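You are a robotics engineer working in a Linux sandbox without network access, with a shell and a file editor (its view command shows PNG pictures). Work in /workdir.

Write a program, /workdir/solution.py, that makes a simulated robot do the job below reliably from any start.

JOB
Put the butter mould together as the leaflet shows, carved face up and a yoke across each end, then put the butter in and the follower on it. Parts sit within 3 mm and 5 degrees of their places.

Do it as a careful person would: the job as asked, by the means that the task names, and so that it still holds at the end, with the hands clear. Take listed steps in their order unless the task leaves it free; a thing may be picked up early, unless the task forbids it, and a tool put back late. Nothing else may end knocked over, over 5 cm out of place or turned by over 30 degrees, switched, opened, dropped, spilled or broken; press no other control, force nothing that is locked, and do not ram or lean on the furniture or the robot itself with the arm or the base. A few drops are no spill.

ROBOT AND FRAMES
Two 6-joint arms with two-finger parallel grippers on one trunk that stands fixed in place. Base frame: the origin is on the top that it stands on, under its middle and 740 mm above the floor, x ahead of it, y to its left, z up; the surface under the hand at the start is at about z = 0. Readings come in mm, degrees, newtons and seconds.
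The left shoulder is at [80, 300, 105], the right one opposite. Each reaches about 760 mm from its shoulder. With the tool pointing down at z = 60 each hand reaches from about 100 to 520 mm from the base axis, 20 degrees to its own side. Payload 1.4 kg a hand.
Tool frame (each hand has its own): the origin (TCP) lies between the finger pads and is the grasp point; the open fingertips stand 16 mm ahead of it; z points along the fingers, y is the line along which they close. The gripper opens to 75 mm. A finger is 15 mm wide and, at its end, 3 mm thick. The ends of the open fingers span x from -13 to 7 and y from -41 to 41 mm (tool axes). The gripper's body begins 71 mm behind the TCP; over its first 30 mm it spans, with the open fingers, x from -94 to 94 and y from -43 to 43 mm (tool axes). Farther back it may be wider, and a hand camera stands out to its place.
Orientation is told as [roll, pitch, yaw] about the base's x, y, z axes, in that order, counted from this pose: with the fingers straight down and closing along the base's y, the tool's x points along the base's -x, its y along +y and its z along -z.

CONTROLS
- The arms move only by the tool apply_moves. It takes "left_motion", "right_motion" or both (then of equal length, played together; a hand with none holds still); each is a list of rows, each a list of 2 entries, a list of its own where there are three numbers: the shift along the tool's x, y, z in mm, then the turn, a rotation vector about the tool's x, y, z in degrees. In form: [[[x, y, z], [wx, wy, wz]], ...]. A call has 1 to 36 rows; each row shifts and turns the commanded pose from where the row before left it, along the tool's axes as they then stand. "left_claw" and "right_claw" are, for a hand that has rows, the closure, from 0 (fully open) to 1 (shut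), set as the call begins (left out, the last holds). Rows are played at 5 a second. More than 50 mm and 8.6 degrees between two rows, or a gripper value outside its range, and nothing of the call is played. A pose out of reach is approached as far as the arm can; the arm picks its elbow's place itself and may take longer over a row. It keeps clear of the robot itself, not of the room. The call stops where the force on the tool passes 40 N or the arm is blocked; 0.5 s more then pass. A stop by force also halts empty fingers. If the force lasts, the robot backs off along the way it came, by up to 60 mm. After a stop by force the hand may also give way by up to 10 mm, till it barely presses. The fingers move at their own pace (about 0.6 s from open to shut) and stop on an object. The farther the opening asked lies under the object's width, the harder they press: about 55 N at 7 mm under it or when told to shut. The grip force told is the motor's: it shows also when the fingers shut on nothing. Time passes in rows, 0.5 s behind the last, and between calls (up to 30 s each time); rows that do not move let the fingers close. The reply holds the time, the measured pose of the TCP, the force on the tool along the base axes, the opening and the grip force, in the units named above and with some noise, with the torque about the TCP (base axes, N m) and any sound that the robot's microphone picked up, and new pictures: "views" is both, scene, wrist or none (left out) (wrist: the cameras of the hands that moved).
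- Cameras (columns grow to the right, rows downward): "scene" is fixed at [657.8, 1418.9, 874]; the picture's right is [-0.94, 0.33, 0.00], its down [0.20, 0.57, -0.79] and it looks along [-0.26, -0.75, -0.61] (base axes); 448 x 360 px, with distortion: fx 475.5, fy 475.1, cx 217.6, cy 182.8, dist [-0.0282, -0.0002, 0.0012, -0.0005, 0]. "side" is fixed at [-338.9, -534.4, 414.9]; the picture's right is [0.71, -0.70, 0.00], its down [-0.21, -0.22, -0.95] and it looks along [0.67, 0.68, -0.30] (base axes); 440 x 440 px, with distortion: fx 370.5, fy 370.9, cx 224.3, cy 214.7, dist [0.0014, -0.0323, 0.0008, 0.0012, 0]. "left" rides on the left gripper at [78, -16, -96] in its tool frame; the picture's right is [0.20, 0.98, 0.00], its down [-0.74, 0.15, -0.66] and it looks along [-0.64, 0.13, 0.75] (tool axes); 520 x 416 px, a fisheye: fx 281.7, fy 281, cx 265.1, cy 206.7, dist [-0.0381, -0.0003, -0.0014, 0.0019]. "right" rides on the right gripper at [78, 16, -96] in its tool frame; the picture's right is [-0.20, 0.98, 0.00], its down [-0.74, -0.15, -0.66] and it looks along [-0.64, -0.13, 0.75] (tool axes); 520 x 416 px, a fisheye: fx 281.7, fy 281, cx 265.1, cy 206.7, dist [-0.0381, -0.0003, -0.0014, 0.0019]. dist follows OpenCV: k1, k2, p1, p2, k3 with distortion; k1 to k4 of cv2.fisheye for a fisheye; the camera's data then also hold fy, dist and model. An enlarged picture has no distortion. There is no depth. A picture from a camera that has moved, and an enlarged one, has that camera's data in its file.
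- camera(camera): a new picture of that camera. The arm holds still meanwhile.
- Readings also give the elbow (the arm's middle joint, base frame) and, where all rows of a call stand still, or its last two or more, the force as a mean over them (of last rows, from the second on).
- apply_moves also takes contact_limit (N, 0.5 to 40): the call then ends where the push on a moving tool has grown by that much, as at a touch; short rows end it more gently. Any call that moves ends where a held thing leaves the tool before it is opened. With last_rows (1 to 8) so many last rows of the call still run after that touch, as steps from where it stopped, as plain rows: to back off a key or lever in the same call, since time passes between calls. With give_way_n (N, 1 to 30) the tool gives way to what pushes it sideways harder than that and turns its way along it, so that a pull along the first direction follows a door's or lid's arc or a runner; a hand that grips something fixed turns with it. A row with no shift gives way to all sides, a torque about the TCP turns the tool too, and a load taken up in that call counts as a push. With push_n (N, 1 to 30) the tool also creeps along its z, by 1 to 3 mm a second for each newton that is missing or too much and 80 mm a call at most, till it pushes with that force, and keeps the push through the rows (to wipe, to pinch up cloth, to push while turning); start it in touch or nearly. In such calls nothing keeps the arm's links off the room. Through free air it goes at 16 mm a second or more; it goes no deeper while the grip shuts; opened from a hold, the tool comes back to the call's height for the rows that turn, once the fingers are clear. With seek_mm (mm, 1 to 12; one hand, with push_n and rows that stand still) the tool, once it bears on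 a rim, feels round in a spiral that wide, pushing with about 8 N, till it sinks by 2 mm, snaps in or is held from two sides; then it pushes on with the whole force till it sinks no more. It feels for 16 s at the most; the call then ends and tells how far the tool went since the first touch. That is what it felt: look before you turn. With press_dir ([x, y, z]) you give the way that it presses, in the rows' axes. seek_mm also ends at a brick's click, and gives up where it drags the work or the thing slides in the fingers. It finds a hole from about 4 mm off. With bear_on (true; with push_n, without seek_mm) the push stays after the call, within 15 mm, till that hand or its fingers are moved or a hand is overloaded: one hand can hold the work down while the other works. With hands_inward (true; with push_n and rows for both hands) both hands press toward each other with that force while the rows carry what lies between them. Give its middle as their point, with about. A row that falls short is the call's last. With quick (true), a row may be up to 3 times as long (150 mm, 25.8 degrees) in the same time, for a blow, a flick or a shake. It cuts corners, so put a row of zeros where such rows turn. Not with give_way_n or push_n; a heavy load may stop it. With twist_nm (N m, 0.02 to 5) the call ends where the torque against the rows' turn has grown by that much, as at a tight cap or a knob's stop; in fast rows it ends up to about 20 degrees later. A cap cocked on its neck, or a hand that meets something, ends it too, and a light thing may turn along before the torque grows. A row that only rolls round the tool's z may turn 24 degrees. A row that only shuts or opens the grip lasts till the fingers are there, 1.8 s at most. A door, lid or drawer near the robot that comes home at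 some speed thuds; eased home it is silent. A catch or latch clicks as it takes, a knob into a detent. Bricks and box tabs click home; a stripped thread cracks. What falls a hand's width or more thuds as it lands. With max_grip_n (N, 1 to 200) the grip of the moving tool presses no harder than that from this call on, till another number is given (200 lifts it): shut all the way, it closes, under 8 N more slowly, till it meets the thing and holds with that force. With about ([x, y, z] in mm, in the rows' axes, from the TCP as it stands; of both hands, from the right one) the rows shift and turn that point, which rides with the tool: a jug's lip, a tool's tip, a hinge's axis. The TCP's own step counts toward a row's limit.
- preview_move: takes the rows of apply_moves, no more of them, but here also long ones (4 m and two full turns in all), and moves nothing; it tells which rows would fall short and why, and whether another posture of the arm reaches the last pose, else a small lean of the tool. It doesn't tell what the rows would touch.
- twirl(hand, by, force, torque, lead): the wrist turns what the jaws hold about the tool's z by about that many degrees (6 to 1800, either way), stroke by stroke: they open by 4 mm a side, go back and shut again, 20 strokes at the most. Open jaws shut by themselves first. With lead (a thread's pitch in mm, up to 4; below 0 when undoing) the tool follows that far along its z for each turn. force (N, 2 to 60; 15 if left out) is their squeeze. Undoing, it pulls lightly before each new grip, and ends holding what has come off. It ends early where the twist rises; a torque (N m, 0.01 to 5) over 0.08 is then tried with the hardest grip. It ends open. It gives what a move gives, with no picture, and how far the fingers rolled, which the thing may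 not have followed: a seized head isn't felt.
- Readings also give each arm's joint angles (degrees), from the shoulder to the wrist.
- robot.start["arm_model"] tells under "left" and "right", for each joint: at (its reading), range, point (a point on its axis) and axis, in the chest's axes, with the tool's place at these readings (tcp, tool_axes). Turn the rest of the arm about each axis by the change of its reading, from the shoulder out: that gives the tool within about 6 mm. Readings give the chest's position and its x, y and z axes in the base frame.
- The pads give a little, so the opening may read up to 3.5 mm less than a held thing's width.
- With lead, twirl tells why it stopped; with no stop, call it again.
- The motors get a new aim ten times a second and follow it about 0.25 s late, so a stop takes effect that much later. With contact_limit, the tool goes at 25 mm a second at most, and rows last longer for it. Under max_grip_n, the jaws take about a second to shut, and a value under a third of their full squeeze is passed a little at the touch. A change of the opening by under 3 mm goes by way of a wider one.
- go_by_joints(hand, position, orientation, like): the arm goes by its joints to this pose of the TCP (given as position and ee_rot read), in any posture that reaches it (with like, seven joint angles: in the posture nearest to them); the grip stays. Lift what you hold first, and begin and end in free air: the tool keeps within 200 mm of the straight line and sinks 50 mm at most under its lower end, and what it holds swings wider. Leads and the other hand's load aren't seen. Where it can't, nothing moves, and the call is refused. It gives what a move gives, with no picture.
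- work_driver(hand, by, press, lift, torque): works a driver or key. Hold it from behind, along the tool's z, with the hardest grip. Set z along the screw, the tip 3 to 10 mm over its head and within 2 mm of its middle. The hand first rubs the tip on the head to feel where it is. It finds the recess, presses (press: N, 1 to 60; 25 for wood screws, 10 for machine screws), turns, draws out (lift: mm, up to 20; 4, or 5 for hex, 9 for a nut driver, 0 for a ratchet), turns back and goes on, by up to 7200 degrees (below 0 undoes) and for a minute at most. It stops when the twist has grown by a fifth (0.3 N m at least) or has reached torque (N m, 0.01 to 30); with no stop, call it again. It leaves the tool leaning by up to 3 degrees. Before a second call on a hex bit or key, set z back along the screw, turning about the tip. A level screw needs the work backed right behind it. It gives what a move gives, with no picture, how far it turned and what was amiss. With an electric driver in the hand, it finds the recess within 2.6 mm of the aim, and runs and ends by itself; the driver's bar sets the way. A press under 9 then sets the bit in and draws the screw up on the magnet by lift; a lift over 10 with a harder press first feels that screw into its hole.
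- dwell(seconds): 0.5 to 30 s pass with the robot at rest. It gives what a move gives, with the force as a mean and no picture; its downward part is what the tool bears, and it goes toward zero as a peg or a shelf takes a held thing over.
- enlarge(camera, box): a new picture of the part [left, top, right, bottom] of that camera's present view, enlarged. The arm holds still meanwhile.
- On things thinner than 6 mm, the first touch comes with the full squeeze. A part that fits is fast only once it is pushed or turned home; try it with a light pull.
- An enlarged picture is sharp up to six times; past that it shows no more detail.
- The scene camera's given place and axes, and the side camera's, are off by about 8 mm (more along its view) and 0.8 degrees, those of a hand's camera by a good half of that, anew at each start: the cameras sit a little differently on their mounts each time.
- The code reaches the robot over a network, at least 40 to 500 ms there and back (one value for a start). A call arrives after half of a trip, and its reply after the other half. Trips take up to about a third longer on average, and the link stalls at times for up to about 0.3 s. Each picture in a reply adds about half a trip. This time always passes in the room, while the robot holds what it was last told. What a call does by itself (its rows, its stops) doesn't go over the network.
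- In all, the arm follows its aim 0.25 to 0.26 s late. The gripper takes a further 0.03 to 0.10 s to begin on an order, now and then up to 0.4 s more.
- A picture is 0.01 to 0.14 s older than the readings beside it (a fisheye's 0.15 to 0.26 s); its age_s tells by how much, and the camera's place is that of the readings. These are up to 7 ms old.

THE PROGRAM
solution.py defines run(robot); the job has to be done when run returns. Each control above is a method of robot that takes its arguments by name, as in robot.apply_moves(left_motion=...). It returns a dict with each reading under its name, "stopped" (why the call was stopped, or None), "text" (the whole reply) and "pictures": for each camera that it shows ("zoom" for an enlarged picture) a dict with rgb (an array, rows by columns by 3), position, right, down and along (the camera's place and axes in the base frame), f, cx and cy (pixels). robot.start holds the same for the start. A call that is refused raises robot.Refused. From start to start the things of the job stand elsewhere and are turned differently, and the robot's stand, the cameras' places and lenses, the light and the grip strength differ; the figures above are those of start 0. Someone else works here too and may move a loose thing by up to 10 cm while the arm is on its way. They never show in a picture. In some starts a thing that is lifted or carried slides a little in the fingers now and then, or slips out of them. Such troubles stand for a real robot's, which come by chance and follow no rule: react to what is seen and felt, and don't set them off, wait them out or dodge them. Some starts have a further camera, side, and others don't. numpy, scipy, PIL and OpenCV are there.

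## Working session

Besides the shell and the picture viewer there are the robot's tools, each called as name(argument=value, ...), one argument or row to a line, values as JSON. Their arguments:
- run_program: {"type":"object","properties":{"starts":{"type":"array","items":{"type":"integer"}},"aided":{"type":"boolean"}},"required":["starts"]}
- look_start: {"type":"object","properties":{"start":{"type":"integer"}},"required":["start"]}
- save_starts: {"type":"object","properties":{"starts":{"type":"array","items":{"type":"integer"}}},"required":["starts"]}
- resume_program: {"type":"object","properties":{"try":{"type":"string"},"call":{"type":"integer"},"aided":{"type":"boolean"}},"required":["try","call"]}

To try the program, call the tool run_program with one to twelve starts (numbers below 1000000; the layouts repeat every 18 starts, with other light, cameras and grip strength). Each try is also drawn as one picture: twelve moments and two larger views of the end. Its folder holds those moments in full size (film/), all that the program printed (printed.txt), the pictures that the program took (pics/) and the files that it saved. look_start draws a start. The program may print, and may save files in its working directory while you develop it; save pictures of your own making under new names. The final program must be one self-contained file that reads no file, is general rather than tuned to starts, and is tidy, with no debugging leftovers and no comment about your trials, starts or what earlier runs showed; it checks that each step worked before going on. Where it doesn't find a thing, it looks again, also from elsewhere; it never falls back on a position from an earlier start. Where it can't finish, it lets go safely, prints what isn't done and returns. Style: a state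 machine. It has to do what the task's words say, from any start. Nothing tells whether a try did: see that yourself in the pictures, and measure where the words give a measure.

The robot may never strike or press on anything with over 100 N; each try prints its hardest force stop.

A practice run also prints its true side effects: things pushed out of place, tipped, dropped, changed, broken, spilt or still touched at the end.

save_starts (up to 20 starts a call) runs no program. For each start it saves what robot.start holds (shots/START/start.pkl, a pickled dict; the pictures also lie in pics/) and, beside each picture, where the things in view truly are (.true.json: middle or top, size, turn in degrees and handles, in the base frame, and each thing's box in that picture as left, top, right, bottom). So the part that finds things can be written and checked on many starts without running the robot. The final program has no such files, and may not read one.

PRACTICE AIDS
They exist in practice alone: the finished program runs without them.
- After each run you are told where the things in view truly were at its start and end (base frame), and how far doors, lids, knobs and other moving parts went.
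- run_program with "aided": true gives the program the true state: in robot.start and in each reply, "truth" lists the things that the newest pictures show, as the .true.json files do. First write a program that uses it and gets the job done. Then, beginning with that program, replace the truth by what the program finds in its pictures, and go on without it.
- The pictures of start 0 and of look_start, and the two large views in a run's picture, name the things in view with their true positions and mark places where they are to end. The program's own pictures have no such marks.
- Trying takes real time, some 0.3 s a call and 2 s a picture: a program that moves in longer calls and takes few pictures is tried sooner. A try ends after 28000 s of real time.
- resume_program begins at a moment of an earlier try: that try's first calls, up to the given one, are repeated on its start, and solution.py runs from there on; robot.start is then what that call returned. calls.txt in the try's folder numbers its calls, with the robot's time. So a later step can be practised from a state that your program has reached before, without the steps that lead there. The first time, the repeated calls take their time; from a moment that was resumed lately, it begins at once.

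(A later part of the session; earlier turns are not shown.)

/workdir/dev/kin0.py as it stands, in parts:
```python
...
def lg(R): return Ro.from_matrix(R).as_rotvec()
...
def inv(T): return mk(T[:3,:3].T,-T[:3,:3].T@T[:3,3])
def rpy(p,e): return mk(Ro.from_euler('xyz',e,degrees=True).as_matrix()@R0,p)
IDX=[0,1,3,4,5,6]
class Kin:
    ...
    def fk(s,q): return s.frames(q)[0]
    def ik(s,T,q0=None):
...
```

```bash
cd /workdir; ls runs; cat runs/004*/printed.txt | cut -c1-190
```

```text
002_start2
003_start12
004_start2
1.6 left cmd [350. 296. 180.] err [  7.7  -1.6 -10.4] [-0.5 -0.7 -0. ] F [2.4, -0.7, 1.8] None [0.7, 15.8, 0.0, 76.2, 87.3, 89.5, 0.8]
t: 1.6
left_position: [357.7, 294.4, 169.6]
left_ee_rot: [-0.5, -0.7, 0.0]
left_contact_force: [2.4, -0.7, 1.8]
left_ft_torque: [-0.01, -0.01, 0.02]
left_grip_width: 74.9
left_grip_force: 0.0
left_joint angles: [0.7, 15.8, 0.0, 76.2, 87.3, 89.5, 0.8]
left_elbow: [152.0, 299.1, 359.0]
left hand out of reach, approached as far as the arm can: row 3 (row 3: joint 4 at its end (1 is at the shoulder); short by 10.0 mm and 0.0 degrees)
right_position: [399.6, -296.8, 130.6]
right_ee_rot: [0.5, -0.4, -0.4]
right_contact_force: [-0.5, -0.1, 0.4]
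right_ft_torque: [-0.02, 0.01, -0.01]
right_grip_width: 74.9
right_grip_force: 0.1
right_joint angles: [0.2, 24.8, 0.0, 72.9, 81.8, 89.5, 0.7]
right_elbow: [191.1, -298.9, 344.9]
left joints allow a turn about the tool's z of: [120.0, -120.0]
chest position: [-0.0, -0.1, 105.0]
chest axes: [[1.0, 0.0, 0.0], [0.0, 1.0, 0.0], [0.0, 0.0, 1.0]]
dict_keys(['stopped', 'text', 't', 'left_position', 'left_ee_rot', 'left_contact_force', 'left_ft_torque', 'left_grip_width', 'left_grip_force', 'left_joint angles', 'left_elbow', 'left hand
3.3 left cmd [350. 296. 180.] err [  6.9  -1.6 -10.1] [-0.5 -0.5  0.1] F [2.4, -0.2, 0.3] None [0.7, 15.7, 0.0, 76.3, 87.4, 89.5, 0.7]
4.9 left cmd [350. 296. 180.] err [  6.8  -1.6 -10.1] [-0.5 -0.5 -0. ] F [1.4, -0.6, 0.5] None [0.7, 15.7, 0.0, 76.3, 87.4, 89.5, 0.7]
6.5 left cmd [350. 296. 180.] err [  6.8  -1.6 -10.1] [-0.5 -0.5 -0. ] F [0.8, -0.6, 1.1] None [0.7, 15.7, 0.0, 76.3, 87.4, 89.5, 0.7]
7.8 left cmd [351. 296. 180.] err [  5.7  -1.6 -10.1] [-0.5 -0.5 -0. ] F [1.7, -0.9, 0.5] None [0.7, 15.7, 0.0, 76.3, 87.4, 89.5, 0.7]
9.0 left cmd [352. 296. 180.] err [  4.8  -1.7 -10.1] [-0.5 -0.5 -0. ] F [0.3, -0.9, -1.2] None [0.7, 15.7, 0.0, 76.3, 87.5, 89.5, 0.7]
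10.2 left cmd [353. 296. 180.] err [ 5.1 -0.7 -9.2] [-0.5 -0.8  0.2] F [-2.0, 0.8, -0.8] None [0.5, 15.9, 0.0, 75.8, 87.6, 89.5, 0.7]
11.4 left cmd [354. 296. 180.] err [ 4.1 -0.7 -9.2] [-0.5 -0.7  0.2] F [-2.4, -0.3, -0.1] None [0.5, 15.9, 0.0, 75.7, 87.6, 89.5, 0.7]
12.6 left cmd [355. 296. 180.] err [ 4.7 -1.3 -9.2] [-0.5 -0.8  0.1] F [-0.8, 0.6, 0.5] None [0.6, 16.2, 0.0, 75.4, 87.6, 89.5, 0.7]
14.0 left cmd [356. 296. 180.] err [ 5.5 -1.4 -9.2] [-0.5 -0.9  0.1] F [-1.8, 0.2, -1.3] None [0.6, 16.6, 0.0, 74.9, 87.6, 89.5, 0.7]
15.2 left cmd [358. 296. 180.] err [ 5.7 -1.1 -9.5] [-0.5 -1.   0.1] F [-2.6, -0.3, -1.2] None [0.6, 16.9, 0.0, 74.5, 87.6, 89.5, 0.7]
16.5 left cmd [360. 296. 180.] err [  5.5  -1.2 -10.6] [-0.5 -0.9  0.1] F [-2.4, 1.1, -0.7] None [0.6, 17.4, 0.0, 74.1, 87.5, 89.5, 0.7]
17.8 left cmd [359. 296. 180.] err [  6.4  -1.3 -10.8] [-0.5 -0.9  0.1] F [1.0, -0.3, 1.1] None [0.7, 17.5, 0.0, 74.1, 87.6, 89.5, 0.7]
19.0 left cmd [358. 296. 180.] err [  6.1  -0.8 -11.9] [-0.5 -0.6  0.2] F [2.1, -0.4, 0.9] None [0.5, 17.4, 0.0, 74.5, 87.5, 89.5, 0.7]
20.2 left cmd [357. 296. 180.] err [  5.9  -1.2 -11.6] [-0.5 -0.5  0.2] F [1.9, -0.9, 1.1] None [0.6, 17.2, 0.0, 74.8, 87.5, 89.5, 0.7]
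21.4 left cmd [356. 296. 180.] err [  5.6  -0.7 -11.5] [-0.5 -0.5  0.2] F [2.8, 0.3, 1.3] None [0.6, 16.9, 0.0, 75.1, 87.5, 89.5, 0.7]
22.7 left cmd [355. 296. 180.] err [  6.1  -0.4 -11.4] [-0.5 -0.5  0.2] F [2.0, -1.1, 1.5] None [0.5, 16.8, 0.0, 75.2, 87.5, 89.5, 0.7]
23.9 left cmd [354. 296. 180.] err [  5.5  -0.8 -11.2] [-0.5 -0.4  0.2] F [2.0, 0.0, 0.6] None [0.6, 16.5, 0.0, 75.5, 87.6, 89.5, 0.7]
25.1 left cmd [352. 296. 180.] err [  5.8  -1.2 -11.1] [-0.5 -0.3  0.1] F [2.2, 0.1, 1.1] None [0.6, 16.2, 0.0, 76.0, 87.6, 89.5, 0.7]
26.4 left cmd [350. 296. 180.] err [ 5.4 -0.8 -9.7] [-0.5 -0.4  0.2] F [3.2, 0.8, 0.1] None [0.5, 15.5, 0.0, 76.4, 87.6, 89.5, 0.7]
27.7 left cmd [350. 297. 180.] err [ 5.4 -1.  -9.5] [-0.5 -0.4  0.3] F [2.0, -0.2, -0.5] None [0.4, 15.5, 0.0, 76.4, 87.6, 89.6, 0.7]
29.0 left cmd [350. 298. 180.] err [  4.   -0.7 -10.2] [-0.4 -0.3  0.5] F [1.3, -0.5, 1.0] None [0.2, 15.3, 0.0, 76.8, 87.6, 89.6, 0.7]
30.2 left cmd [350. 299. 180.] err [  4.   -0.6 -10.1] [-0.4 -0.3  0.5] F [-0.2, 0.1, 0.2] None [0.0, 15.3, 0.0, 76.8, 87.6, 89.6, 0.5]
31.5 left cmd [350. 300. 180.] err [  4.   -1.6 -10.1] [-0.4 -0.3  0.5] F [0.6, -0.1, 0.3] None [0.0, 15.3, 0.0, 76.8, 87.6, 89.6, 0.5]
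32.8 left cmd [350. 301. 180.] err [ 4.3 -2.3 -9.9] [-0.4 -0.3  0.5] F [-0.4, 0.2, 0.0] None [-0.1, 15.4, 0.0, 76.7, 87.6, 89.6, 0.4]
34.0 left cmd [350. 302. 180.] err [ 5.  -1.6 -9.3] [-0.4 -0.5  0.5] F [-0.9, -0.5, -2.5] None [-0.4, 15.4, 0.0, 76.5, 87.6, 89.6, 0.2]
35.3 left cmd [350. 304. 180.] err [ 4.5 -0.7 -9.8] [-0.4 -0.4  0.6] F [2.0, -0.4, 0.7] None [-0.8, 15.3, 0.0, 76.7, 87.6, 89.6, -0.3]
36.5 left cmd [350. 306. 180.] err [ 4.4 -1.3 -9.7] [-0.4 -0.4  0.5] F [0.4, 0.7, -1.3] None [-1.1, 15.3, 0.0, 76.7, 87.6, 89.6, -0.6]
37.7 left cmd [350. 305. 180.] err [ 4.3 -0.3 -9.5] [-0.4 -0.4  0.4] F [2.3, -0.1, -0.1] None [-1.1, 15.3, 0.0, 76.7, 87.6, 89.6, -0.7]
38.9 left cmd [350. 304. 180.] err [ 4.  -0.1 -9.7] [-0.4 -0.4  0.3] F [1.9, -0.1, 1.5] None [-0.9, 15.3, 0.0, 76.8, 87.6, 89.6, -0.6]
40.1 left cmd [350. 303. 180.] err [ 4.2 -0.6 -9.8] [-0.4 -0.3 -0. ] F [-1.0, 0.4, -1.5] None [-0.6, 15.3, 0.0, 76.7, 87.6, 89.6, -0.6]
41.4 left cmd [350. 302. 180.] err [  3.8  -0.3 -10. ] [-0.4 -0.3 -0.1] F [1.6, 0.5, 0.7] None [-0.5, 15.3, 0.0, 76.9, 87.6, 89.6, -0.6]
42.7 left cmd [350. 301. 180.] err [  3.9  -0.5 -10. ] [-0.4 -0.3 -0.3] F [-0.8, -0.3, -0.8] None [-0.2, 15.3, 0.0, 76.9, 87.6, 89.6, -0.6]
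44.0 left cmd [350. 300. 180.] err [ 4.5 -0.1 -9.2] [-0.4 -0.5 -0.4] F [-0.1, 0.5, -1.0] None [-0.1, 15.3, 0.0, 76.6, 87.6, 89.6, -0.5]
45.2 left cmd [350. 298. 180.] err [ 4.5  0.  -9.5] [-0.4 -0.5 -0.4] F [1.1, 0.6, 0.3] None [0.2, 15.3, 0.0, 76.7, 87.6, 89.6, -0.2]
46.4 left cmd [350. 296. 180.] err [ 4.   0.4 -9.9] [-0.4 -0.3 -0.4] F [1.3, 0.3, -0.1] None [0.5, 15.3, 0.0, 76.8, 87.6, 89.6, 0.1]
47.6 left cmd [350. 296. 181.] err [  3.7   0.4 -10.5] [-0.4 -0.4 -0.3] F [2.0, 0.4, 1.2] None [0.5, 15.2, 0.0, 76.8, 87.6, 89.6, 0.2]
48.9 left cmd [350. 296. 182.] err [  3.6   0.1 -11.5] [-0.4 -0.4 -0.3] F [0.5, 0.0, -0.7] None [0.5, 15.2, 0.0, 76.8, 87.6, 89.6, 0.2]
50.2 left cmd [350. 296. 183.] err [  4.1  -0.6 -11.6] [-0.4 -0.5 -0.3] F [0.1, 1.3, 0.1] None [0.6, 15.2, 0.0, 76.6, 87.7, 89.6, 0.3]
51.4 left cmd [350. 296. 184.] err [  4.2  -0.6 -12.5] [-0.4 -0.6 -0.3] F [0.0, -0.1, -1.1] None [0.6, 15.2, 0.0, 76.6, 87.7, 89.6, 0.3]
52.7 left cmd [350. 296. 185.] err [  4.2  -0.6 -13.4] [-0.4 -0.6 -0.3] F [-0.6, -0.7, -0.5] None [0.6, 15.2, 0.0, 76.6, 87.7, 89.6, 0.3]
53.9 left cmd [350. 296. 186.] err [  4.3  -0.6 -14.3] [-0.4 -0.6 -0.3] F [1.3, 0.7, -1.4] None [0.6, 15.1, 0.0, 76.6, 87.7, 89.6, 0.3]
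55.1 left cmd [350. 296. 188.] err [  4.1  -0.2 -15.2] [-0.4 -0.9 -0.3] F [1.5, -0.5, 0.6] None [0.5, 14.9, 0.0, 76.6, 87.6, 89.6, 0.3]
56.3 left cmd [350. 296. 190.] err [  4.1  -0.2 -17.1] [-0.4 -0.9 -0.3] F [1.1, -1.0, 0.7] None [0.5, 14.9, 0.0, 76.6, 87.6, 89.6, 0.3]
57.6 left cmd [350. 296. 189.] err [  3.3  -1.3 -17.1] [-0.4 -0.7 -0.3] F [1.7, 0.4, 2.0] None [0.7, 14.9, 0.0, 76.8, 87.6, 89.6, 0.4]
58.8 left cmd [350. 296. 188.] err [  3.2  -0.9 -17.1] [-0.4 -0.6 -0.2] F [1.4, -0.4, 1.5] None [0.7, 14.9, 0.0, 77.1, 87.4, 89.6, 0.5]
60.1 left cmd [350. 296. 187.] err [  2.4  -1.1 -16.9] [-0.4 -0.5 -0.2] F [2.2, -0.3, 0.6] None [0.7, 14.7, 0.0, 77.5, 87.2, 89.6, 0.5]
61.3 left cmd [350. 296. 186.] err [  2.5  -1.  -16.3] [-0.4 -0.6 -0.2] F [1.2, 0.3, 0.1] None [0.7, 14.7, 0.0, 77.6, 87.1, 89.6, 0.5]
62.6 left cmd [350. 296. 185.] err [  2.6  -0.8 -16.1] [-0.4 -0.5 -0.2] F [1.5, -0.1, 1.3] None [0.6, 14.7, 0.0, 77.8, 87.0, 89.6, 0.5]
63.8 left cmd [350. 296. 184.] err [  2.4  -0.5 -16.1] [-0.4 -0.5 -0.2] F [2.0, -0.5, 1.8] None [0.6, 14.6, 0.0, 78.2, 86.7, 89.6, 0.5]
65.0 left cmd [350. 296. 182.] err [  2.7  -1.3 -16.3] [-0.4 -0.5 -0.2] F [1.3, 0.4, 1.0] None [0.7, 14.6, 0.0, 78.7, 86.1, 89.6, 0.5]
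66.3 left cmd [350. 296. 180.] err [  2.7  -0.9 -17. ] [-0.4 -0.5 -0.2] F [2.2, 0.0, 1.0] None [0.7, 14.6, 0.0, 79.3, 85.6, 89.6, 0.5]
```

```bash
cd /workdir; ps aux | head -20; cat > dev/watch.py <<'E'

# ---- development only: watchdog and call log
def _guard(robot, body, limit):
    import threading, ctypes, pickle, time, traceback
    tid = threading.get_ident()
    def fire():
        ctypes.pythonapi.PyThreadState_SetAsyncExc(ctypes.c_ulong(tid), ctypes.py_object(KeyboardInterrupt))
    timers = [threading.Timer(limit + 5 * k, fire) for k in range(4)]
    for t in timers:
        t.daemon = True
        t.start()
    log = [('start', {}, robot.start)]
    class Spy:
        start = robot.start
        Refused = robot.Refused
        def __getattr__(self, name):
            def f(**k):
                r = getattr(robot, name)(**k)
                log.append((name, k, r))
                return r
            return f
    t0 = time.time(); c0 = time.process_time()
    try:
        body(Spy())
    except KeyboardInterrupt:
        print('WATCHDOG'); traceback.print_exc()
    finally:
        for t in timers:
            t.cancel()
        pickle.dump(log, open('log.pkl', 'wb'))
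        print('real %.0f s cpu %.0f s calls %d pics %d' % (time.time() - t0, time.process_time() - c0, len(log), sum(len(l[2].get('pictures') or {}) for l in log)))
E
cat > dev/mkposes.py <<'E'
import sys; sys.path.insert(0,'dev')
from kin0 import *
st=pickle.load(open('shots/2/start.pkl','rb'))
rng=np.random.default_rng(0)
c=np.array([318,41,11.])
out={}
for h,N in(('left',26),('right',12)):
    K=Kin(st,h); q=K.at.copy(); L=[]
    for tries in range(6000):
        if len(L)>=N: break
        T=rpy([0,0,0],[rng.uniform(-25,25),rng.uniform(-25,25),rng.uniform(-180,180)])
        tgt=np.array([rng.uniform(0,40),rng.uniform(-25,25),rng.uniform(70,170)])
        T[:3,3]=c-T[:3,:3]@tgt
        if T[2,3]<115 or T[0,3]>380: continue
        qq,e=K.ik(T,q)
        if e>0.1 or np.min(np.minimum(qq-K.rng[:,0],K.rng[:,1]-qq))<4: continue
        P=np.array([K.fk(q+(qq-q)*u)[:3,3] for u in np.linspace(0,1,10)])
        if P[:,2].min()<110 or P[:,0].max()>410: continue
        q=qq; L.append(q.round(1).tolist())
    out[h]=L; print(h,len(L),tries)
open('dev/poses.py','w').write('POSES='+repr(out)+'\n')
print(np.array(out['left']))
E
timeout 200 python3 dev/mkposes.py
cat > dev/exp1.py <<'E'
def body(robot):
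    st=robot.start
    K={h:Kin(st,h) for h in('left','right')}
    q={h:K[h].at.copy() for h in K}
    def goq(h,q1,extra=3,views=None):
        n=int(min(60,max(1,np.ceil(np.abs(q1-q[h]).sum()/7))))
        Ts=[K[h].fk(q[h]+(q1-q[h])*u) for u in np.linspace(0,1,n+1)]
        rr=[]
        for A,B in zip(Ts,Ts[1:]):
            D=inv(A)@B; rr.append([D[:3,3].tolist(),np.degrees(lg(D[:3,:3])).tolist()])
        rr+=[[[0,0,0],[0,0,0]]]*extra
        for i in range(0,len(rr),36):
            r=robot.apply_moves(**{h+'_motion':rr[i:i+36]},**(dict(views=views) if views and i+36>=len(rr) else {}))
        q[h]=q1; T=Ts[-1]
        M=rpy(r[h+'_position'],r[h+'_ee_rot'])
        print('%.1f'%r['t'],h,'cmd',T[:3,3].round(0),'err',(M[:3,3]-T[:3,3]).round(1),np.degrees(lg(M[:3,:3]@T[:3,:3].T)).round(1),'F',r[h+'_contact_force'],r['stopped'],(np.array(r[h+'_joint angles'])[IDX]-q1).round(1),[k for k in r if 'reach' in k])
    goq('left',q['left']+[0,-3,0,0,0,0])
    for h in('left','right'):
        for p in POSES[h]: goq(h,np.array(p),views='wrist')
        goq(h,K[h].at+[0,-3,0,0,0,0])
def run(robot):
    _guard(robot,body,400)
E
cat dev/kin0.py dev/poses.py dev/watch.py dev/exp1.py > solution.py
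cat > dev/mock0.py <<'E'
import sys,pickle,os; sys.path.insert(0,'/workdir'); os.chdir('/tmp')
import solution as S, numpy as np
class R:
    Refused=RuntimeError
    start=pickle.load(open('/workdir/shots/2/start.pkl','rb'))
    def __getattr__(s,n):
        def f(**k):
            for h in('left','right'):
                for row in k.get(h+'_motion',[]): assert np.linalg.norm(row[0])<50 and np.linalg.norm(row[1])<8.6,row
            return s.start
        return f
S.run(R())
E
timeout 100 python3 dev/mock0.py | tail -2
```

```text
USER       PID %CPU %MEM    VSZ   RSS TTY      STAT START   TIME COMMAND
root         1  0.0  0.2  61648 10856 ?        S<Ll 04:36   0:12 /process_api --firecracker-init --addr 0.0.0.0:2024 --max-ws-buffer-size 32768 --block-local-connections --log-vsock-port 5002 --control-vsock-port 5001 --listen-vsock-port 2024 --tcp-readiness-only --auth-required
root         2  0.0  0.0      0     0 ?        S    04:36   0:00 [kthreadd]
root         3  0.0  0.0      0     0 ?        S    04:36   0:00 [pool_workqueue_release]
root         4  0.0  0.0      0     0 ?        I<   04:36   0:00 [kworker/R-rcu_gp]
root         5  0.0  0.0      0     0 ?        I<   04:36   0:00 [kworker/R-sync_wq]
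root         6  0.0  0.0      0     0 ?        I<   04:36   0:00 [kworker/R-kvfree_rcu_reclaim]
root         7  0.0  0.0      0     0 ?        I<   04:36   0:00 [kworker/R-slub_flushwq]
root         8  0.0  0.0      0     0 ?        I<   04:36   0:00 [kworker/R-netns]
root         9  0.0  0.0      0     0 ?        I    04:36   0:00 [kworker/0:0-mm_percpu_wq]
root        10  0.0  0.0      0     0 ?        I<   04:36   0:00 [kworker/0:0H-kblockd]
root        13  0.0  0.0      0     0 ?        I<   04:36   0:00 [kworker/R-mm_percpu_wq]
root        14  0.0  0.0      0     0 ?        S    04:36   0:00 [ksoftirqd/0]
root        15  0.0  0.0      0     0 ?        I    04:36   0:00 [rcu_preempt]
root        16  0.0  0.0      0     0 ?        S    04:36   0:00 [rcu_exp_par_gp_kthread_worker/0]
root        17  0.0  0.0      0     0 ?        S    04:36   0:00 [rcu_exp_gp_kthread_worker]
root        18  0.0  0.0      0     0 ?        S    04:36   0:00 [migration/0]
root        19  0.0  0.0      0     0 ?        I<   04:36   0:00 [kworker/R-vmap_drain]
root        20  0.0  0.0      0     0 ?        I<   04:36   0:00 [kworker/R-vmap_drain_helpers]
root        21  0.0  0.0      0     0 ?        S    04:36   0:00 [cpuhp/0]
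left 26 206
right 12 112
[[ 46.1  28.9  62.3  81.4  95.7   7.1]
 [ 23.8  -1.2 105.1  69.8  79.2 100.9]
 [ 62.6  29.   68.   82.1 105.8 -14. ]
 [ 75.2  18.4  85.4  81.5 110.4 -87.5]
 [ 75.7  15.3  85.7  79.  111.3 -56.2]
 [ 49.    4.1 101.9  54.5  96.9   9.4]
 [ 52.   11.4  93.8  62.2  86.5 -63.7]
 [ 59.9  22.9  72.6  77.2 102.8 -41.2]
 [ 57.5  11.5  81.9  75.1 111.2  31. ]
 [ 25.1  23.5  70.9  79.5  59.  -41.4]
 [ 67.6  13.3  91.7  70.4 104.9 -74.5]
 [ 28.    7.9  91.9  64.1  73.6   3.7]
 [ 25.4 -15.4 125.6  44.9  79.6  93.8]
 [ 24.4 -11.1 119.3  54.6  76.7  89.1]
 [ 44.   18.5  81.2  72.2  78.4 -29.9]
 [ 54.3   6.8  91.6  62.9  98.1 -18.8]
 [ 58.1   6.3  95.7  60.7 107.8  14.4]
 [ 51.7  10.6  88.4  65.4  95.5  10.3]
 [ 46.6  -4.  108.   52.   90.5 -10.2]
 [ 47.6  -0.8  99.   69.7 105.7 109.4]
 [ 38.7  -6.5 110.5  49.7  90.8  43.4]
 [ 48.6  14.   89.7  58.8  95.1   0.3]
 [ 43.2  20.7  77.   83.7  96.8  81.5]
 [ 71.3  23.4  75.8  77.1 112.3 -36.9]
 [ 73.8   9.9  98.5  67.8 112.2 -85.9]
 [ 49.8   2.4  95.2  61.   90.1  -4.8]]
0.0 right cmd [ 398. -297.  147.] err [  1.8  -0.1 -16.7] [-0.  3.  0.] F [-1.1, -0.4, 0.5] None [-0.   2.9  0.   0.1 -0.   0. ] []
real 1 s cpu 1 s calls 45 pics 180
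```

run_program(
  starts=[2,20],
)

```text
start 2: the program ran to its end; ended at 235 s after 44 calls; force stops 0; side effects: none; picture: runs/005_start2/film.png
truly, at the start (base frame, mm): mould base middle [318.0, 41.0, 11.0], turned 107.0 degrees; carved print block middle [178.0, 243.0, 10.0], turned -14.0 degrees; side board middle [439.0, 311.0, 42.0], turned -65.0 degrees; end board middle [232.0, -195.0, 44.0], turned -102.0 degrees; dark yoke middle [354.0, -155.0, 16.0], turned 6.0 degrees; side board middle [381.0, 284.0, 42.0], turned 115.0 degrees; end board middle [244.0, -136.0, 44.0], turned -102.0 degrees; dark yoke middle [451.0, 133.0, 16.0], turned 178.0 degrees; block of cold butter middle [452.0, -158.0, 18.0], turned 10.0 degrees; follower with a knob middle [396.0, 496.0, 21.0], turned 11.0 degrees; side board holder middle [410.0, 297.0, 11.0], turned -65.0 degrees; marble slab middle [315.0, -295.0, 5.0], turned -90.0 degrees; end board holder middle [238.0, -166.0, 11.0], turned -102.0 degrees; leaflet middle [658.0, 10.0, 133.0], turned -87.0 degrees
truly, at the end (base frame, mm): mould base middle [318.0, 41.0, 11.0], turned 107.0 degrees; carved print block middle [178.0, 243.0, 10.0], turned -14.0 degrees; side board middle [439.0, 311.0, 42.0], turned -65.0 degrees; end board middle [232.0, -195.0, 44.0], turned -102.0 degrees; dark yoke middle [354.0, -155.0, 16.0], turned 6.0 degrees; side board middle [381.0, 284.0, 42.0], turned 115.0 degrees; end board middle [244.0, -136.0, 44.0], turned -102.0 degrees; dark yoke middle [451.0, 133.0, 16.0], turned 178.0 degrees; block of cold butter middle [452.0, -158.0, 18.0], turned 10.0 degrees; follower with a knob middle [396.0, 496.0, 21.0], turned 11.0 degrees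; side board holder middle [410.0, 297.0, 11.0], turned -65.0 degrees; marble slab middle [315.0, -295.0, 5.0], turned -90.0 degrees; end board holder middle [238.0, -166.0, 11.0], turned -102.0 degrees; leaflet middle [658.0, 10.0, 133.0], turned -87.0 degrees; chives jar middle [733.0, -485.0, 55.0], turned -102.0 degrees
.3] []
126.2 left cmd [313.  35. 120.] err [-0.1 -1.8  0.4] [-0.9  0.3  0.5] F [-1.6, 1.8, -1.3] None [-0.1 -0.1  0.1 -0.3 -0.6  0.6] []
132.0 left cmd [300.  42. 135.] err [-1.1 -1.6 -0. ] [-0.5  0.2 -0.7] F [-1.5, 2.0, -0.5] None [ 0.1 -0.2  0.3 -0.4 -0.5 -0.6] []
139.0 left cmd [257.  -8. 148.] err [-2.5  0.3 -0. ] [-0.2  0.7  0.4] F [0.8, -0.2, -0.1] None [ 0.  -0.1 -0.1  0.4 -0.7  0.5] []
143.7 left cmd [251.  14. 134.] err [-1.5  1.4 -1.5] [0.1 0.6 0.5] F [-0.1, -1.5, -0.3] None [ 0.   0.1  0.   0.4 -0.5  0.6] []
149.8 left cmd [275.  52. 156.] err [-0.1  1.6 -0.3] [ 0.7 -0.1 -0.3] F [0.2, -0.3, 1.3] None [ 0.1  0.1 -0.2  0.5  0.5 -0.3] []
154.9 left cmd [398. 297. 135.] err [ 0.7  0.1 -0.8] [ 0.3 -0.1 -0.5] F [-3.4, 0.4, -1.0] None [ 0.2 -0.   0.1 -0.2  0.2 -0.3] []
159.8 right cmd [316.   1. 162.] err [-1.8 -0.9 -1.3] [-0.5  0.8  0.6] F [1.1, 0.7, -0.2] None [ 0.   0.5 -0.4  0.8 -0.4 -0.5] []
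164.7 right cmd [302.  10. 139.] err [-0.6 -2.6 -1.8] [-0.5  0.  -0.6] F [2.0, 0.4, 1.0] None [ 0.  -0.2  0.5  0.1  0.5  0.3] []
170.3 right cmd [323.  -7. 117.] err [-0.3  1.9  1.3] [ 0.7 -0.2  0.5] F [0.7, 0.9, 0.2] None [ 0.1 -0.2  0.1 -0.5 -0.5 -0.5] []
174.7 right cmd [294.  49. 157.] err [-1.   1.   0.8] [0.5 0.3 0.3] F [0.9, 0.8, 0.9] None [-0.1 -0.2  0.1 -0.2 -0.5 -0.2] []
178.4 right cmd [325.  38. 130.] err [-0.2 -0.9  0.5] [-0.5 -0.2 -0.3] F [-2.3, -1.8, -1.2] None [ 0.1  0.1 -0.3  0.4  0.5  0.3] []
189.0 right cmd [293. -11. 171.] err [-0.6 -2.3 -1.5] [-0.8  0.1 -0.7] F [0.8, 1.5, 0.5] None [0.1 0.1 0.  0.4 0.7 0.7] []
196.1 right cmd [292.  11. 137.] err [-2.5 -0.5  1.8] [-0.1  0.2  0.8] F [-0.2, 0.0, 0.8] None [ 0.1 -0.1 -0.4  0.7 -0.3 -0.5] []
203.8 right cmd [334.  30. 150.] err [ 1.6 -0.5  1.4] [ 0.1 -0.5 -0.8] F [-2.1, -2.2, -1.6] None [ 0.  -0.3  0.2 -0.5  0.5  0.7] []
213.6 right cmd [306.   3. 178.] err [-2.2  0.5 -1.2] [-0.4  0.7  0.8] F [0.0, 1.6, 0.8] None [ 0.1  0.5 -0.5  0.8 -0.5 -0.6] []
220.9 right cmd [281.  14. 139.] err [-0.9 -3.2  0.9] [-0.5 -0.  -0.7] F [0.4, -1.5, 0.3] None [ 0.  -0.1 -0.1  0.7  0.5  0.6] []
224.2 right cmd [280.   2. 128.] err [ 0.2 -1.  -1. ] [-1.  -0.2  0.3] F [0.4, 2.3, 0.2] None [ 0.2  0.4 -0.4  0.7  0.6 -0.3] []
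227.7 right cmd [309.  10. 153.] err [-0.9  0.4  0.8] [ 0.4 -0.7 -0.6] F [-0.9, -0.9, -0.8] None [ 0.4 -0.7  0.9 -1.   0.7  0.8] []
234.4 right cmd [ 398. -297.  147.] err [2.  0.4 0.9] [ 0.3 -0.7  0.6] F [0.4, 1.0, 0.7] None [-0.  -0.2 -0.1 -0.3 -0.3 -0.6] []
real 239 s cpu 1 s calls 45 pics 42

start 20: the program ran to its end; ended at 216 s after 44 calls; force stops 0; side effects: none; picture: runs/005_start20/film.png
truly, at the start (base frame, mm): mould base middle [318.0, 41.0, 11.0], turned 107.0 degrees; carved print block middle [178.0, 243.0, 10.0], turned -14.0 degrees; side board middle [439.0, 311.0, 42.0], turned -65.0 degrees; end board middle [232.0, -195.0, 44.0], turned -102.0 degrees; dark yoke middle [354.0, -155.0, 16.0], turned 6.0 degrees; side board middle [381.0, 284.0, 42.0], turned 115.0 degrees; end board middle [244.0, -136.0, 44.0], turned -102.0 degrees; dark yoke middle [451.0, 133.0, 16.0], turned 178.0 degrees; block of cold butter middle [452.0, -158.0, 18.0], turned 10.0 degrees; follower with a knob middle [396.0, 496.0, 21.0], turned 11.0 degrees; side board holder middle [410.0, 297.0, 11.0], turned -65.0 degrees; marble slab middle [315.0, -295.0, 5.0], turned -90.0 degrees; end board holder middle [238.0, -166.0, 11.0], turned -102.0 degrees; leaflet middle [658.0, 10.0, 133.0], turned -87.0 degrees; chives jar middle [733.0, -485.0, 55.0], turned -102.0 degrees
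truly, at the end (base frame, mm): mould base middle [318.0, 41.0, 11.0], turned 107.0 degrees; carved print block middle [178.0, 243.0, 10.0], turned -14.0 degrees; side board middle [439.0, 311.0, 42.0], turned -65.0 degrees; end board middle [232.0, -195.0, 44.0], turned -102.0 degrees; dark yoke middle [354.0, -155.0, 16.0], turned 6.0 degrees; side board middle [381.0, 284.0, 42.0], turned 115.0 degrees; end board middle [244.0, -136.0, 44.0], turned -102.0 degrees; dark yoke middle [451.0, 133.0, 16.0], turned 178.0 degrees; block of cold butter middle [452.0, -158.0, 18.0], turned 10.0 degrees; follower with a knob middle [396.0, 496.0, 21.0], turned 11.0 degrees; side board holder middle [410.0, 297.0, 11.0], turned -65.0 degrees; marble slab middle [315.0, -295.0, 5.0], turned -90.0 degrees; end board holder middle [238.0, -166.0, 11.0], turned -102.0 degrees; leaflet middle [658.0, 10.0, 133.0], turned -87.0 degrees; chives jar middle [733.0, -485.0, 55.0], turned -102.0 degrees
116.5 left cmd [313.  35. 120.] err [-0.6 -2.4  0. ] [-0.8  0.   0.5] F [-0.2, 1.9, -1.2] None [ 0.1 -0.2  0.2 -0.6 -0.4  0.7] []
121.7 left cmd [300.  42. 135.] err [-1.4 -2.   1. ] [-0.5  0.1 -0.6] F [-0.7, 1.2, -1.1] None [ 0.2 -0.1 -0.1 -0.1 -0.4 -0.4] []
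128.2 left cmd [257.  -8. 148.] err [-1.7 -0.7 -0.7] [-0.4  0.5  0.4] F [0.0, 2.3, 0.0] None [ 0.   0.1 -0.2  0.1 -0.6  0.5] []
132.4 left cmd [251.  14. 134.] err [-0.7  0.3 -1.7] [0.2 0.5 0.6] F [0.1, -1.0, 0.1] None [-0.1  0.4 -0.4  0.4 -0.4  0.6] []
138.1 left cmd [275.  52. 156.] err [ 0.6  1.5 -1.4] [ 0.9 -0.1 -0.2] F [0.4, -0.6, -0.2] None [ 0.1  0.4 -0.2  0.5  0.5 -0.4] []
142.8 left cmd [398. 297. 135.] err [ 1.5  0.3 -0.2] [ 0.4 -0.4 -0.6] F [-2.0, 0.5, -0.4] None [ 0.2 -0.  -0.1 -0.2  0.3 -0.4] []
147.5 right cmd [316.   1. 162.] err [-2.9 -1.5 -0.5] [-0.3  0.7  0.5] F [1.0, 0.3, -0.2] None [ 0.   0.   0.   0.7 -0.4 -0.4] []
151.9 right cmd [302.  10. 139.] err [-0.1 -2.1 -1.5] [-0.6  0.2 -0.6] F [-0.4, -1.3, -0.7] None [-0.1  0.   0.2  0.3  0.4  0.4] []
157.2 right cmd [323.  -7. 117.] err [-1.2  1.1  0.9] [ 0.6 -0.1  0.5] F [-0.8, -2.1, -1.6] None [ 0.  -0.4  0.4 -0.5 -0.5 -0.4] []
161.1 right cmd [294.  49. 157.] err [-1.2  1.5  1.3] [0.7 0.3 0.4] F [-1.1, -0.8, -0.7] None [-0.1 -0.3  0.3 -0.5 -0.8 -0.5] []
164.3 right cmd [325.  38. 130.] err [ 0.  -1.2  1.2] [-0.6 -0.3 -0.5] F [0.3, -0.3, 0.2] None [ 0.1  0.  -0.5  0.6  0.6  0.5] []
173.9 right cmd [293. -11. 171.] err [ 0.8 -1.8 -1. ] [-0.9  0.2 -0.6] F [1.3, 0.8, 0.4] None [ 0.   0.5 -0.5  0.7  0.6  0.5] []
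180.6 right cmd [292.  11. 137.] err [-2.7 -1.6  0.8] [0.2 0.3 0.6] F [0.4, 0.0, -0.2] None [-0.1 -0.4  0.4  0.2 -0.6 -0.5] []
187.9 right cmd [334.  30. 150.] err [ 1.4 -1.2  0.8] [ 0.2 -0.6 -0.5] F [-2.0, -2.0, -1.5] None [-0.1 -0.7  1.  -0.9  0.5  0.3] []
196.8 right cmd [306.   3. 178.] err [-2.7 -0.5 -1.2] [-0.3  0.8  0.7] F [0.9, 2.1, 0.6] None [ 0.   0.2 -0.2  0.6 -0.5 -0.6] []
203.7 right cmd [281.  14. 139.] err [ 0.3 -2.3  1.6] [-0.5 -0.1 -0.5] F [-0.6, -1.7, 0.8] None [ 0.   0.  -0.4  0.8  0.5  0.4] []
206.6 right cmd [280.   2. 128.] err [-0.3 -1.8 -2. ] [-0.9 -0.2  0.3] F [1.8, 1.8, 2.1] None [ 0.1  0.2  0.1  0.4  0.5 -0.4] []
209.6 right cmd [309.  10. 153.] err [0.9 0.1 1.2] [ 0.  -0.4 -0.4] F [-0.9, -1.3, -0.9] None [ 0.   0.  -0.2 -0.1  0.4  0.4] []
215.9 right cmd [ 398. -297.  147.] err [0.4 0.2 0.8] [ 0.2 -0.7  0.7] F [-1.8, 0.1, -2.5] None [-0.  -0.6  0.6 -0.6 -0.2 -0.7] []
real 227 s cpu 2 s calls 45 pics 42
```

```bash
cd /workdir; ls runs; cat runs/005*/printed.txt | cut -c1-190; tail -1 runs/006*/printed.txt
```

```text
002_start2
003_start12
004_start2
005_start2
005_start20
1.8 left cmd [398. 297. 135.] err [-0.3 -1.   0. ] [-0.   0.1 -0.2] F [2.7, -0.8, 1.7] None [ 0.2  0.1 -0.1  0.2 -0.  -0. ] []
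5.8 left cmd [332.  33. 147.] err [-0.3  0.5  0.2] [-0.3  0.2 -0.4] F [-0.9, 0.6, 0.2] None [-0.2 -0.4  0.5 -0.3 -0.4 -0.5] []
14.2 left cmd [305. 112. 141.] err [-1.   2.3 -1.3] [ 0.4  0.1 -0.6] F [0.4, 0.0, 0.3] None [-0.2  0.   0.1  0.2  0.2 -0.8] []
24.8 left cmd [275.   6. 134.] err [-2.8 -0.3  0.4] [-0.9  0.4  0.5] F [-0.4, 1.2, 0.2] None [ 0.  -0.7  0.8 -0.5 -0.7  0.6] []
30.3 left cmd [241.   3. 142.] err [-2.  -0.2 -0.5] [-0.1  0.5  0.4] F [0.7, -2.1, 0.5] None [ 0.1  0.2 -0.3  0.4 -0.6  0.5] []
33.5 left cmd [230.  16. 156.] err [-1.9  1.7 -1.6] [ 0.4  0.7 -0.5] F [0.5, -1.6, 0.9] None [ 0.  -0.3  0.6  0.  -0.6 -0.6] []
39.9 left cmd [286.  59. 118.] err [-1.   1.9 -1.8] [ 0.9 -0.1 -0.5] F [1.1, -2.0, 0.3] None [ 0.3  0.   0.3  0.2  0.5 -0.5] []
45.0 left cmd [304.  36. 117.] err [ 1.9 -0.3  1.1] [-0.  -0.4  0.7] F [-1.3, 1.1, -0.8] None [-0.1  0.1 -0.4  0.   0.4  0.5] []
49.7 left cmd [301.  14. 152.] err [-0.5 -1.2  0.1] [-0.6  0.5 -0.6] F [-0.6, 0.8, -1.3] None [-0.1 -0.3  0.2 -0.3 -0.8 -0.5] []
54.8 left cmd [271.  42. 169.] err [-1.9 -0.6 -1.6] [ 0.3  0.5 -0.7] F [1.3, -1.6, -0.2] None [ 0.2  0.2  0.   0.2 -0.4 -0.4] []
62.1 left cmd [366.  90. 154.] err [ 0.2  0.4 -1.5] [ 0.4 -0.4  0.3] F [-1.4, 0.6, -1.8] None [ 0.2 -0.5  0.8 -0.9  0.6  0.5] []
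68.8 left cmd [267.  18. 133.] err [-1.9 -0.6 -1.4] [-0.   0.8  0.3] F [0.7, -0.3, 0.0] None [ 0.   0.4 -0.4  0.4 -0.7  0.4] []
75.4 left cmd [328. 101. 148.] err [-0.4  1.9 -1.8] [ 0.7  0.  -0.3] F [1.6, -0.1, 0.4] None [ 0.1  0.1  0.1  0.3  0.6 -0.4] []
82.3 left cmd [299. 105. 124.] err [-2.7  0.  -1.9] [ 0.1  0.3 -0.6] F [1.1, -0.6, -1.4] None [ 0.   0.   0.3  0.1 -0.3 -0.6] []
85.2 left cmd [288. 108. 129.] err [ 1.4  0.7 -1.5] [ 0.2 -0.4  0.6] F [-0.7, -0.5, -1.3] None [ 0.  -0.1  0.4 -0.6  0.5  0.5] []
93.7 left cmd [305.  47. 129.] err [-0.6 -1.6  0.5] [-0.4  0.3  0.6] F [-1.0, 1.3, -1.7] None [ 0.   0.  -0.1 -0.1 -0.3  0.7] []
97.8 left cmd [288.  47. 153.] err [-2.3  0.5 -0.2] [ 0.1  0.4 -0.7] F [1.4, -1.4, 1.1] None [ 0.1 -0.2  0.1  0.3 -0.4 -0.5] []
101.3 left cmd [269.  41. 138.] err [-2.6  0.4 -0.7] [ 0.4  0.8 -0.7] F [0.9, -0.8, 0.0] None [ 0.1  0.1 -0.1  0.5 -0.7 -0.6] []
104.4 left cmd [279.  36. 142.] err [ 0.7 -0.5  0.1] [-0.2 -0.6  0.5] F [-1.4, 1.8, -1.2] None [ 0.2 -0.3  0.4 -0.5  0.5  0.6] []
108.7 left cmd [281.  80. 130.] err [-1.7  1.6 -1.5] [0.7 0.3 0.8] F [0.6, -0.6, -0.3] None [0.3 0.1 0.  0.5 0.6 0.9] []
115.4 left cmd [288.  57. 157.] err [-1.5 -0.5  0.1] [-0.3  0.2 -0.6] F [-0.5, 2.3, -1.1] None [-0.1 -0.2  0.2 -0.2 -0.5 -0.6] []
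121.1 left cmd [293.  78. 136.] err [-0.   1.5 -1.7] [0.3 0.2 0.5] F [0.6, -0.9, 0.4] None [-0.1  0.1  0.1  0.2  0.2  0.3] []
126.2 left cmd [313.  35. 120.] err [-0.1 -1.8  0.4] [-0.9  0.3  0.5] F [-1.6, 1.8, -1.3] None [-0.1 -0.1  0.1 -0.3 -0.6  0.6] []
132.0 left cmd [300.  42. 135.] err [-1.1 -1.6 -0. ] [-0.5  0.2 -0.7] F [-1.5, 2.0, -0.5] None [ 0.1 -0.2  0.3 -0.4 -0.5 -0.6] []
139.0 left cmd [257.  -8. 148.] err [-2.5  0.3 -0. ] [-0.2  0.7  0.4] F [0.8, -0.2, -0.1] None [ 0.  -0.1 -0.1  0.4 -0.7  0.5] []
143.7 left cmd [251.  14. 134.] err [-1.5  1.4 -1.5] [0.1 0.6 0.5] F [-0.1, -1.5, -0.3] None [ 0.   0.1  0.   0.4 -0.5  0.6] []
149.8 left cmd [275.  52. 156.] err [-0.1  1.6 -0.3] [ 0.7 -0.1 -0.3] F [0.2, -0.3, 1.3] None [ 0.1  0.1 -0.2  0.5  0.5 -0.3] []
154.9 left cmd [398. 297. 135.] err [ 0.7  0.1 -0.8] [ 0.3 -0.1 -0.5] F [-3.4, 0.4, -1.0] None [ 0.2 -0.   0.1 -0.2  0.2 -0.3] []
159.8 right cmd [316.   1. 162.] err [-1.8 -0.9 -1.3] [-0.5  0.8  0.6] F [1.1, 0.7, -0.2] None [ 0.   0.5 -0.4  0.8 -0.4 -0.5] []
164.7 right cmd [302.  10. 139.] err [-0.6 -2.6 -1.8] [-0.5  0.  -0.6] F [2.0, 0.4, 1.0] None [ 0.  -0.2  0.5  0.1  0.5  0.3] []
170.3 right cmd [323.  -7. 117.] err [-0.3  1.9  1.3] [ 0.7 -0.2  0.5] F [0.7, 0.9, 0.2] None [ 0.1 -0.2  0.1 -0.5 -0.5 -0.5] []
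174.7 right cmd [294.  49. 157.] err [-1.   1.   0.8] [0.5 0.3 0.3] F [0.9, 0.8, 0.9] None [-0.1 -0.2  0.1 -0.2 -0.5 -0.2] []
178.4 right cmd [325.  38. 130.] err [-0.2 -0.9  0.5] [-0.5 -0.2 -0.3] F [-2.3, -1.8, -1.2] None [ 0.1  0.1 -0.3  0.4  0.5  0.3] []
189.0 right cmd [293. -11. 171.] err [-0.6 -2.3 -1.5] [-0.8  0.1 -0.7] F [0.8, 1.5, 0.5] None [0.1 0.1 0.  0.4 0.7 0.7] []
196.1 right cmd [292.  11. 137.] err [-2.5 -0.5  1.8] [-0.1  0.2  0.8] F [-0.2, 0.0, 0.8] None [ 0.1 -0.1 -0.4  0.7 -0.3 -0.5] []
203.8 right cmd [334.  30. 150.] err [ 1.6 -0.5  1.4] [ 0.1 -0.5 -0.8] F [-2.1, -2.2, -1.6] None [ 0.  -0.3  0.2 -0.5  0.5  0.7] []
213.6 right cmd [306.   3. 178.] err [-2.2  0.5 -1.2] [-0.4  0.7  0.8] F [0.0, 1.6, 0.8] None [ 0.1  0.5 -0.5  0.8 -0.5 -0.6] []
220.9 right cmd [281.  14. 139.] err [-0.9 -3.2  0.9] [-0.5 -0.  -0.7] F [0.4, -1.5, 0.3] None [ 0.  -0.1 -0.1  0.7  0.5  0.6] []
224.2 right cmd [280.   2. 128.] err [ 0.2 -1.  -1. ] [-1.  -0.2  0.3] F [0.4, 2.3, 0.2] None [ 0.2  0.4 -0.4  0.7  0.6 -0.3] []
227.7 right cmd [309.  10. 153.] err [-0.9  0.4  0.8] [ 0.4 -0.7 -0.6] F [-0.9, -0.9, -0.8] None [ 0.4 -0.7  0.9 -1.   0.7  0.8] []
234.4 right cmd [ 398. -297.  147.] err [2.  0.4 0.9] [ 0.3 -0.7  0.6] F [0.4, 1.0, 0.7] None [-0.  -0.2 -0.1 -0.3 -0.3 -0.6] []
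real 239 s cpu 1 s calls 45 pics 42
1.6 left cmd [398. 297. 135.] err [ 0.   1.4 -0.8] [-0.1  0.2  0.3] F [2.0, 0.4, 0.9] None [-0.3  0.2 -0.1  0.2 -0.  -0. ] []
5.3 left cmd [332.  33. 147.] err [-0.6 -1.6  0.5] [-0.5 -0.1 -0.6] F [-1.5, 1.2, -1.7] None [ 0.1 -0.2  0.1 -0.3 -0.4 -0.4] []
13.2 left cmd [305. 112. 141.] err [-1.6  2.8 -0.9] [ 0.7  0.2 -0.5] F [-0.5, 0.6, -0.6] None [-0.1  0.   0.   0.6  0.5 -0.7] []
23.1 left cmd [275.   6. 134.] err [-2.  -0.7 -0. ] [-0.6  0.3  0.4] F [0.5, -0.8, 0.3] None [ 0.  -0.3  0.3 -0.2 -0.6  0.4] []
28.2 left cmd [241.   2. 142.] err [-1.4  0.8 -2.2] [-0.2  0.5  0.7] F [0.3, -0.9, 0.2] None [-0.1  0.1  0.2 -0.1 -0.6  0.6] []
30.8 left cmd [230.  16. 156.] err [-2.4  0.5 -3.1] [ 0.6  0.6 -0.5] F [0.8, -2.0, 0.7] None [ 0.3  0.1  0.5 -0.1 -0.5 -0.3] []
36.9 left cmd [286.  59. 118.] err [ 0.2  0.9 -1.1] [ 0.8  0.1 -0.5] F [0.2, -1.9, 0.0] None [ 0.1  0.4 -0.3  0.4  0.3 -0.5] []
41.5 left cmd [304.  36. 117.] err [0.9 0.5 0.9] [-0.3 -0.5  0.7] F [-0.3, 0.5, 0.8] None [ 0.  -0.4  0.3 -0.5  0.4  0.6] []
45.8 left cmd [301.  14. 152.] err [-0.9 -2.   0. ] [-0.6  0.2 -0.7] F [-1.1, 2.1, -0.9] None [ 0.1 -0.2  0.1 -0.4 -0.6 -0.5] []
50.4 left cmd [271.  42. 169.] err [-2.2 -0.2 -0.8] [ 0.3  0.8 -0.6] F [0.3, -0.4, 0.9] None [ 0.1  0.3 -0.2  0.5 -0.6 -0.4] []
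57.4 left cmd [366.  90. 154.] err [ 0.9  1.5 -0.1] [ 0.6 -0.6  0.4] F [-1.6, 0.0, -0.1] None [ 0.1 -0.4  0.4 -0.5  0.8  0.4] []
63.6 left cmd [267.  18. 133.] err [-2.8 -0.5 -1.2] [-0.1  0.6  0.5] F [0.2, -1.7, -0.3] None [ 0.2  0.2 -0.2  0.4 -0.5  0.8] []
69.8 left cmd [328. 101. 148.] err [-0.8  0.9 -1.7] [ 0.8 -0.  -0.5] F [0.4, 0.8, -0.3] None [ 0.3  0.2  0.   0.3  0.7 -0.4] []
76.2 left cmd [299. 105. 124.] err [-2.2 -0.   0.2] [-0.1  0.2 -0.7] F [-0.1, -0.2, -1.1] None [ 0.  -0.1  0.   0.4 -0.4 -0.6] []
78.8 left cmd [288. 108. 129.] err [1.7 1.7 0.8] [ 0.3 -0.5  0.4] F [-1.6, 0.3, -1.5] None [-0.2 -0.2 -0.1  0.   0.5  0.1] []
86.8 left cmd [305.  47. 129.] err [-1.5 -1.3  0.2] [-0.3  0.5  0.5] F [1.1, -1.3, 1.1] None [ 0.  -0.1  0.1 -0.1 -0.5  0.6] []
90.5 left cmd [288.  47. 153.] err [-1.3 -0.6  0.2] [ 0.1  0.5 -0.7] F [0.8, -1.9, 0.7] None [ 0.   0.1 -0.2  0.4 -0.6 -0.6] []
93.5 left cmd [269.  41. 138.] err [-1.8  0.8 -1. ] [ 0.5  0.6 -0.7] F [0.8, -1.0, 1.6] None [ 0.1  0.1  0.   0.5 -0.4 -0.6] []
96.2 left cmd [279.  36. 142.] err [0.7 0.2 0.2] [-0.3 -0.7  0.5] F [-0.6, 0.5, -1.3] None [ 0.1 -0.5  0.6 -0.7  0.6  0.4] []
100.0 left cmd [281.  80. 130.] err [ 0.4  1.5 -0.8] [0.4 0.2 0.4] F [1.4, -1.7, 0.9] None [-0.2  0.2 -0.1  0.3  0.2  0.3] []
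106.3 left cmd [288.  57. 157.] err [-1.1 -2.2  1. ] [-0.4 -0.  -0.8] F [0.7, 0.0, 0.9] None [ 0.2 -0.2  0.  -0.3 -0.3 -0.5] []
111.8 left cmd [293.  78. 136.] err [-0.1  1.8 -0.9] [0.5 0.2 0.6] F [1.3, -1.1, 1.3] None [0.  0.  0.1 0.3 0.5 0.4] []
116.5 left cmd [313.  35. 120.] err [-0.6 -2.4  0. ] [-0.8  0.   0.5] F [-0.2, 1.9, -1.2] None [ 0.1 -0.2  0.2 -0.6 -0.4  0.7] []
121.7 left cmd [300.  42. 135.] err [-1.4 -2.   1. ] [-0.5  0.1 -0.6] F [-0.7, 1.2, -1.1] None [ 0.2 -0.1 -0.1 -0.1 -0.4 -0.4] []
128.2 left cmd [257.  -8. 148.] err [-1.7 -0.7 -0.7] [-0.4  0.5  0.4] F [0.0, 2.3, 0.0] None [ 0.   0.1 -0.2  0.1 -0.6  0.5] []
132.4 left cmd [251.  14. 134.] err [-0.7  0.3 -1.7] [0.2 0.5 0.6] F [0.1, -1.0, 0.1] None [-0.1  0.4 -0.4  0.4 -0.4  0.6] []
138.1 left cmd [275.  52. 156.] err [ 0.6  1.5 -1.4] [ 0.9 -0.1 -0.2] F [0.4, -0.6, -0.2] None [ 0.1  0.4 -0.2  0.5  0.5 -0.4] []
142.8 left cmd [398. 297. 135.] err [ 1.5  0.3 -0.2] [ 0.4 -0.4 -0.6] F [-2.0, 0.5, -0.4] None [ 0.2 -0.  -0.1 -0.2  0.3 -0.4] []
147.5 right cmd [316.   1. 162.] err [-2.9 -1.5 -0.5] [-0.3  0.7  0.5] F [1.0, 0.3, -0.2] None [ 0.   0.   0.   0.7 -0.4 -0.4] []
151.9 right cmd [302.  10. 139.] err [-0.1 -2.1 -1.5] [-0.6  0.2 -0.6] F [-0.4, -1.3, -0.7] None [-0.1  0.   0.2  0.3  0.4  0.4] []
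157.2 right cmd [323.  -7. 117.] err [-1.2  1.1  0.9] [ 0.6 -0.1  0.5] F [-0.8, -2.1, -1.6] None [ 0.  -0.4  0.4 -0.5 -0.5 -0.4] []
161.1 right cmd [294.  49. 157.] err [-1.2  1.5  1.3] [0.7 0.3 0.4] F [-1.1, -0.8, -0.7] None [-0.1 -0.3  0.3 -0.5 -0.8 -0.5] []
164.3 right cmd [325.  38. 130.] err [ 0.  -1.2  1.2] [-0.6 -0.3 -0.5] F [0.3, -0.3, 0.2] None [ 0.1  0.  -0.5  0.6  0.6  0.5] []
173.9 right cmd [293. -11. 171.] err [ 0.8 -1.8 -1. ] [-0.9  0.2 -0.6] F [1.3, 0.8, 0.4] None [ 0.   0.5 -0.5  0.7  0.6  0.5] []
180.6 right cmd [292.  11. 137.] err [-2.7 -1.6  0.8] [0.2 0.3 0.6] F [0.4, 0.0, -0.2] None [-0.1 -0.4  0.4  0.2 -0.6 -0.5] []
187.9 right cmd [334.  30. 150.] err [ 1.4 -1.2  0.8] [ 0.2 -0.6 -0.5] F [-2.0, -2.0, -1.5] None [-0.1 -0.7  1.  -0.9  0.5  0.3] []
196.8 right cmd [306.   3. 178.] err [-2.7 -0.5 -1.2] [-0.3  0.8  0.7] F [0.9, 2.1, 0.6] None [ 0.   0.2 -0.2  0.6 -0.5 -0.6] []
203.7 right cmd [281.  14. 139.] err [ 0.3 -2.3  1.6] [-0.5 -0.1 -0.5] F [-0.6, -1.7, 0.8] None [ 0.   0.  -0.4  0.8  0.5  0.4] []
206.6 right cmd [280.   2. 128.] err [-0.3 -1.8 -2. ] [-0.9 -0.2  0.3] F [1.8, 1.8, 2.1] None [ 0.1  0.2  0.1  0.4  0.5 -0.4] []
209.6 right cmd [309.  10. 153.] err [0.9 0.1 1.2] [ 0.  -0.4 -0.4] F [-0.9, -1.3, -0.9] None [ 0.   0.  -0.2 -0.1  0.4  0.4] []
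215.9 right cmd [ 398. -297.  147.] err [0.4 0.2 0.8] [ 0.2 -0.7  0.7] F [-1.8, 0.1, -2.5] None [-0.  -0.6  0.6 -0.6 -0.2 -0.7] []
real 227 s cpu 2 s calls 45 pics 42tail: cannot open 'runs/006*/printed.txt' for reading: No such file or directory
```

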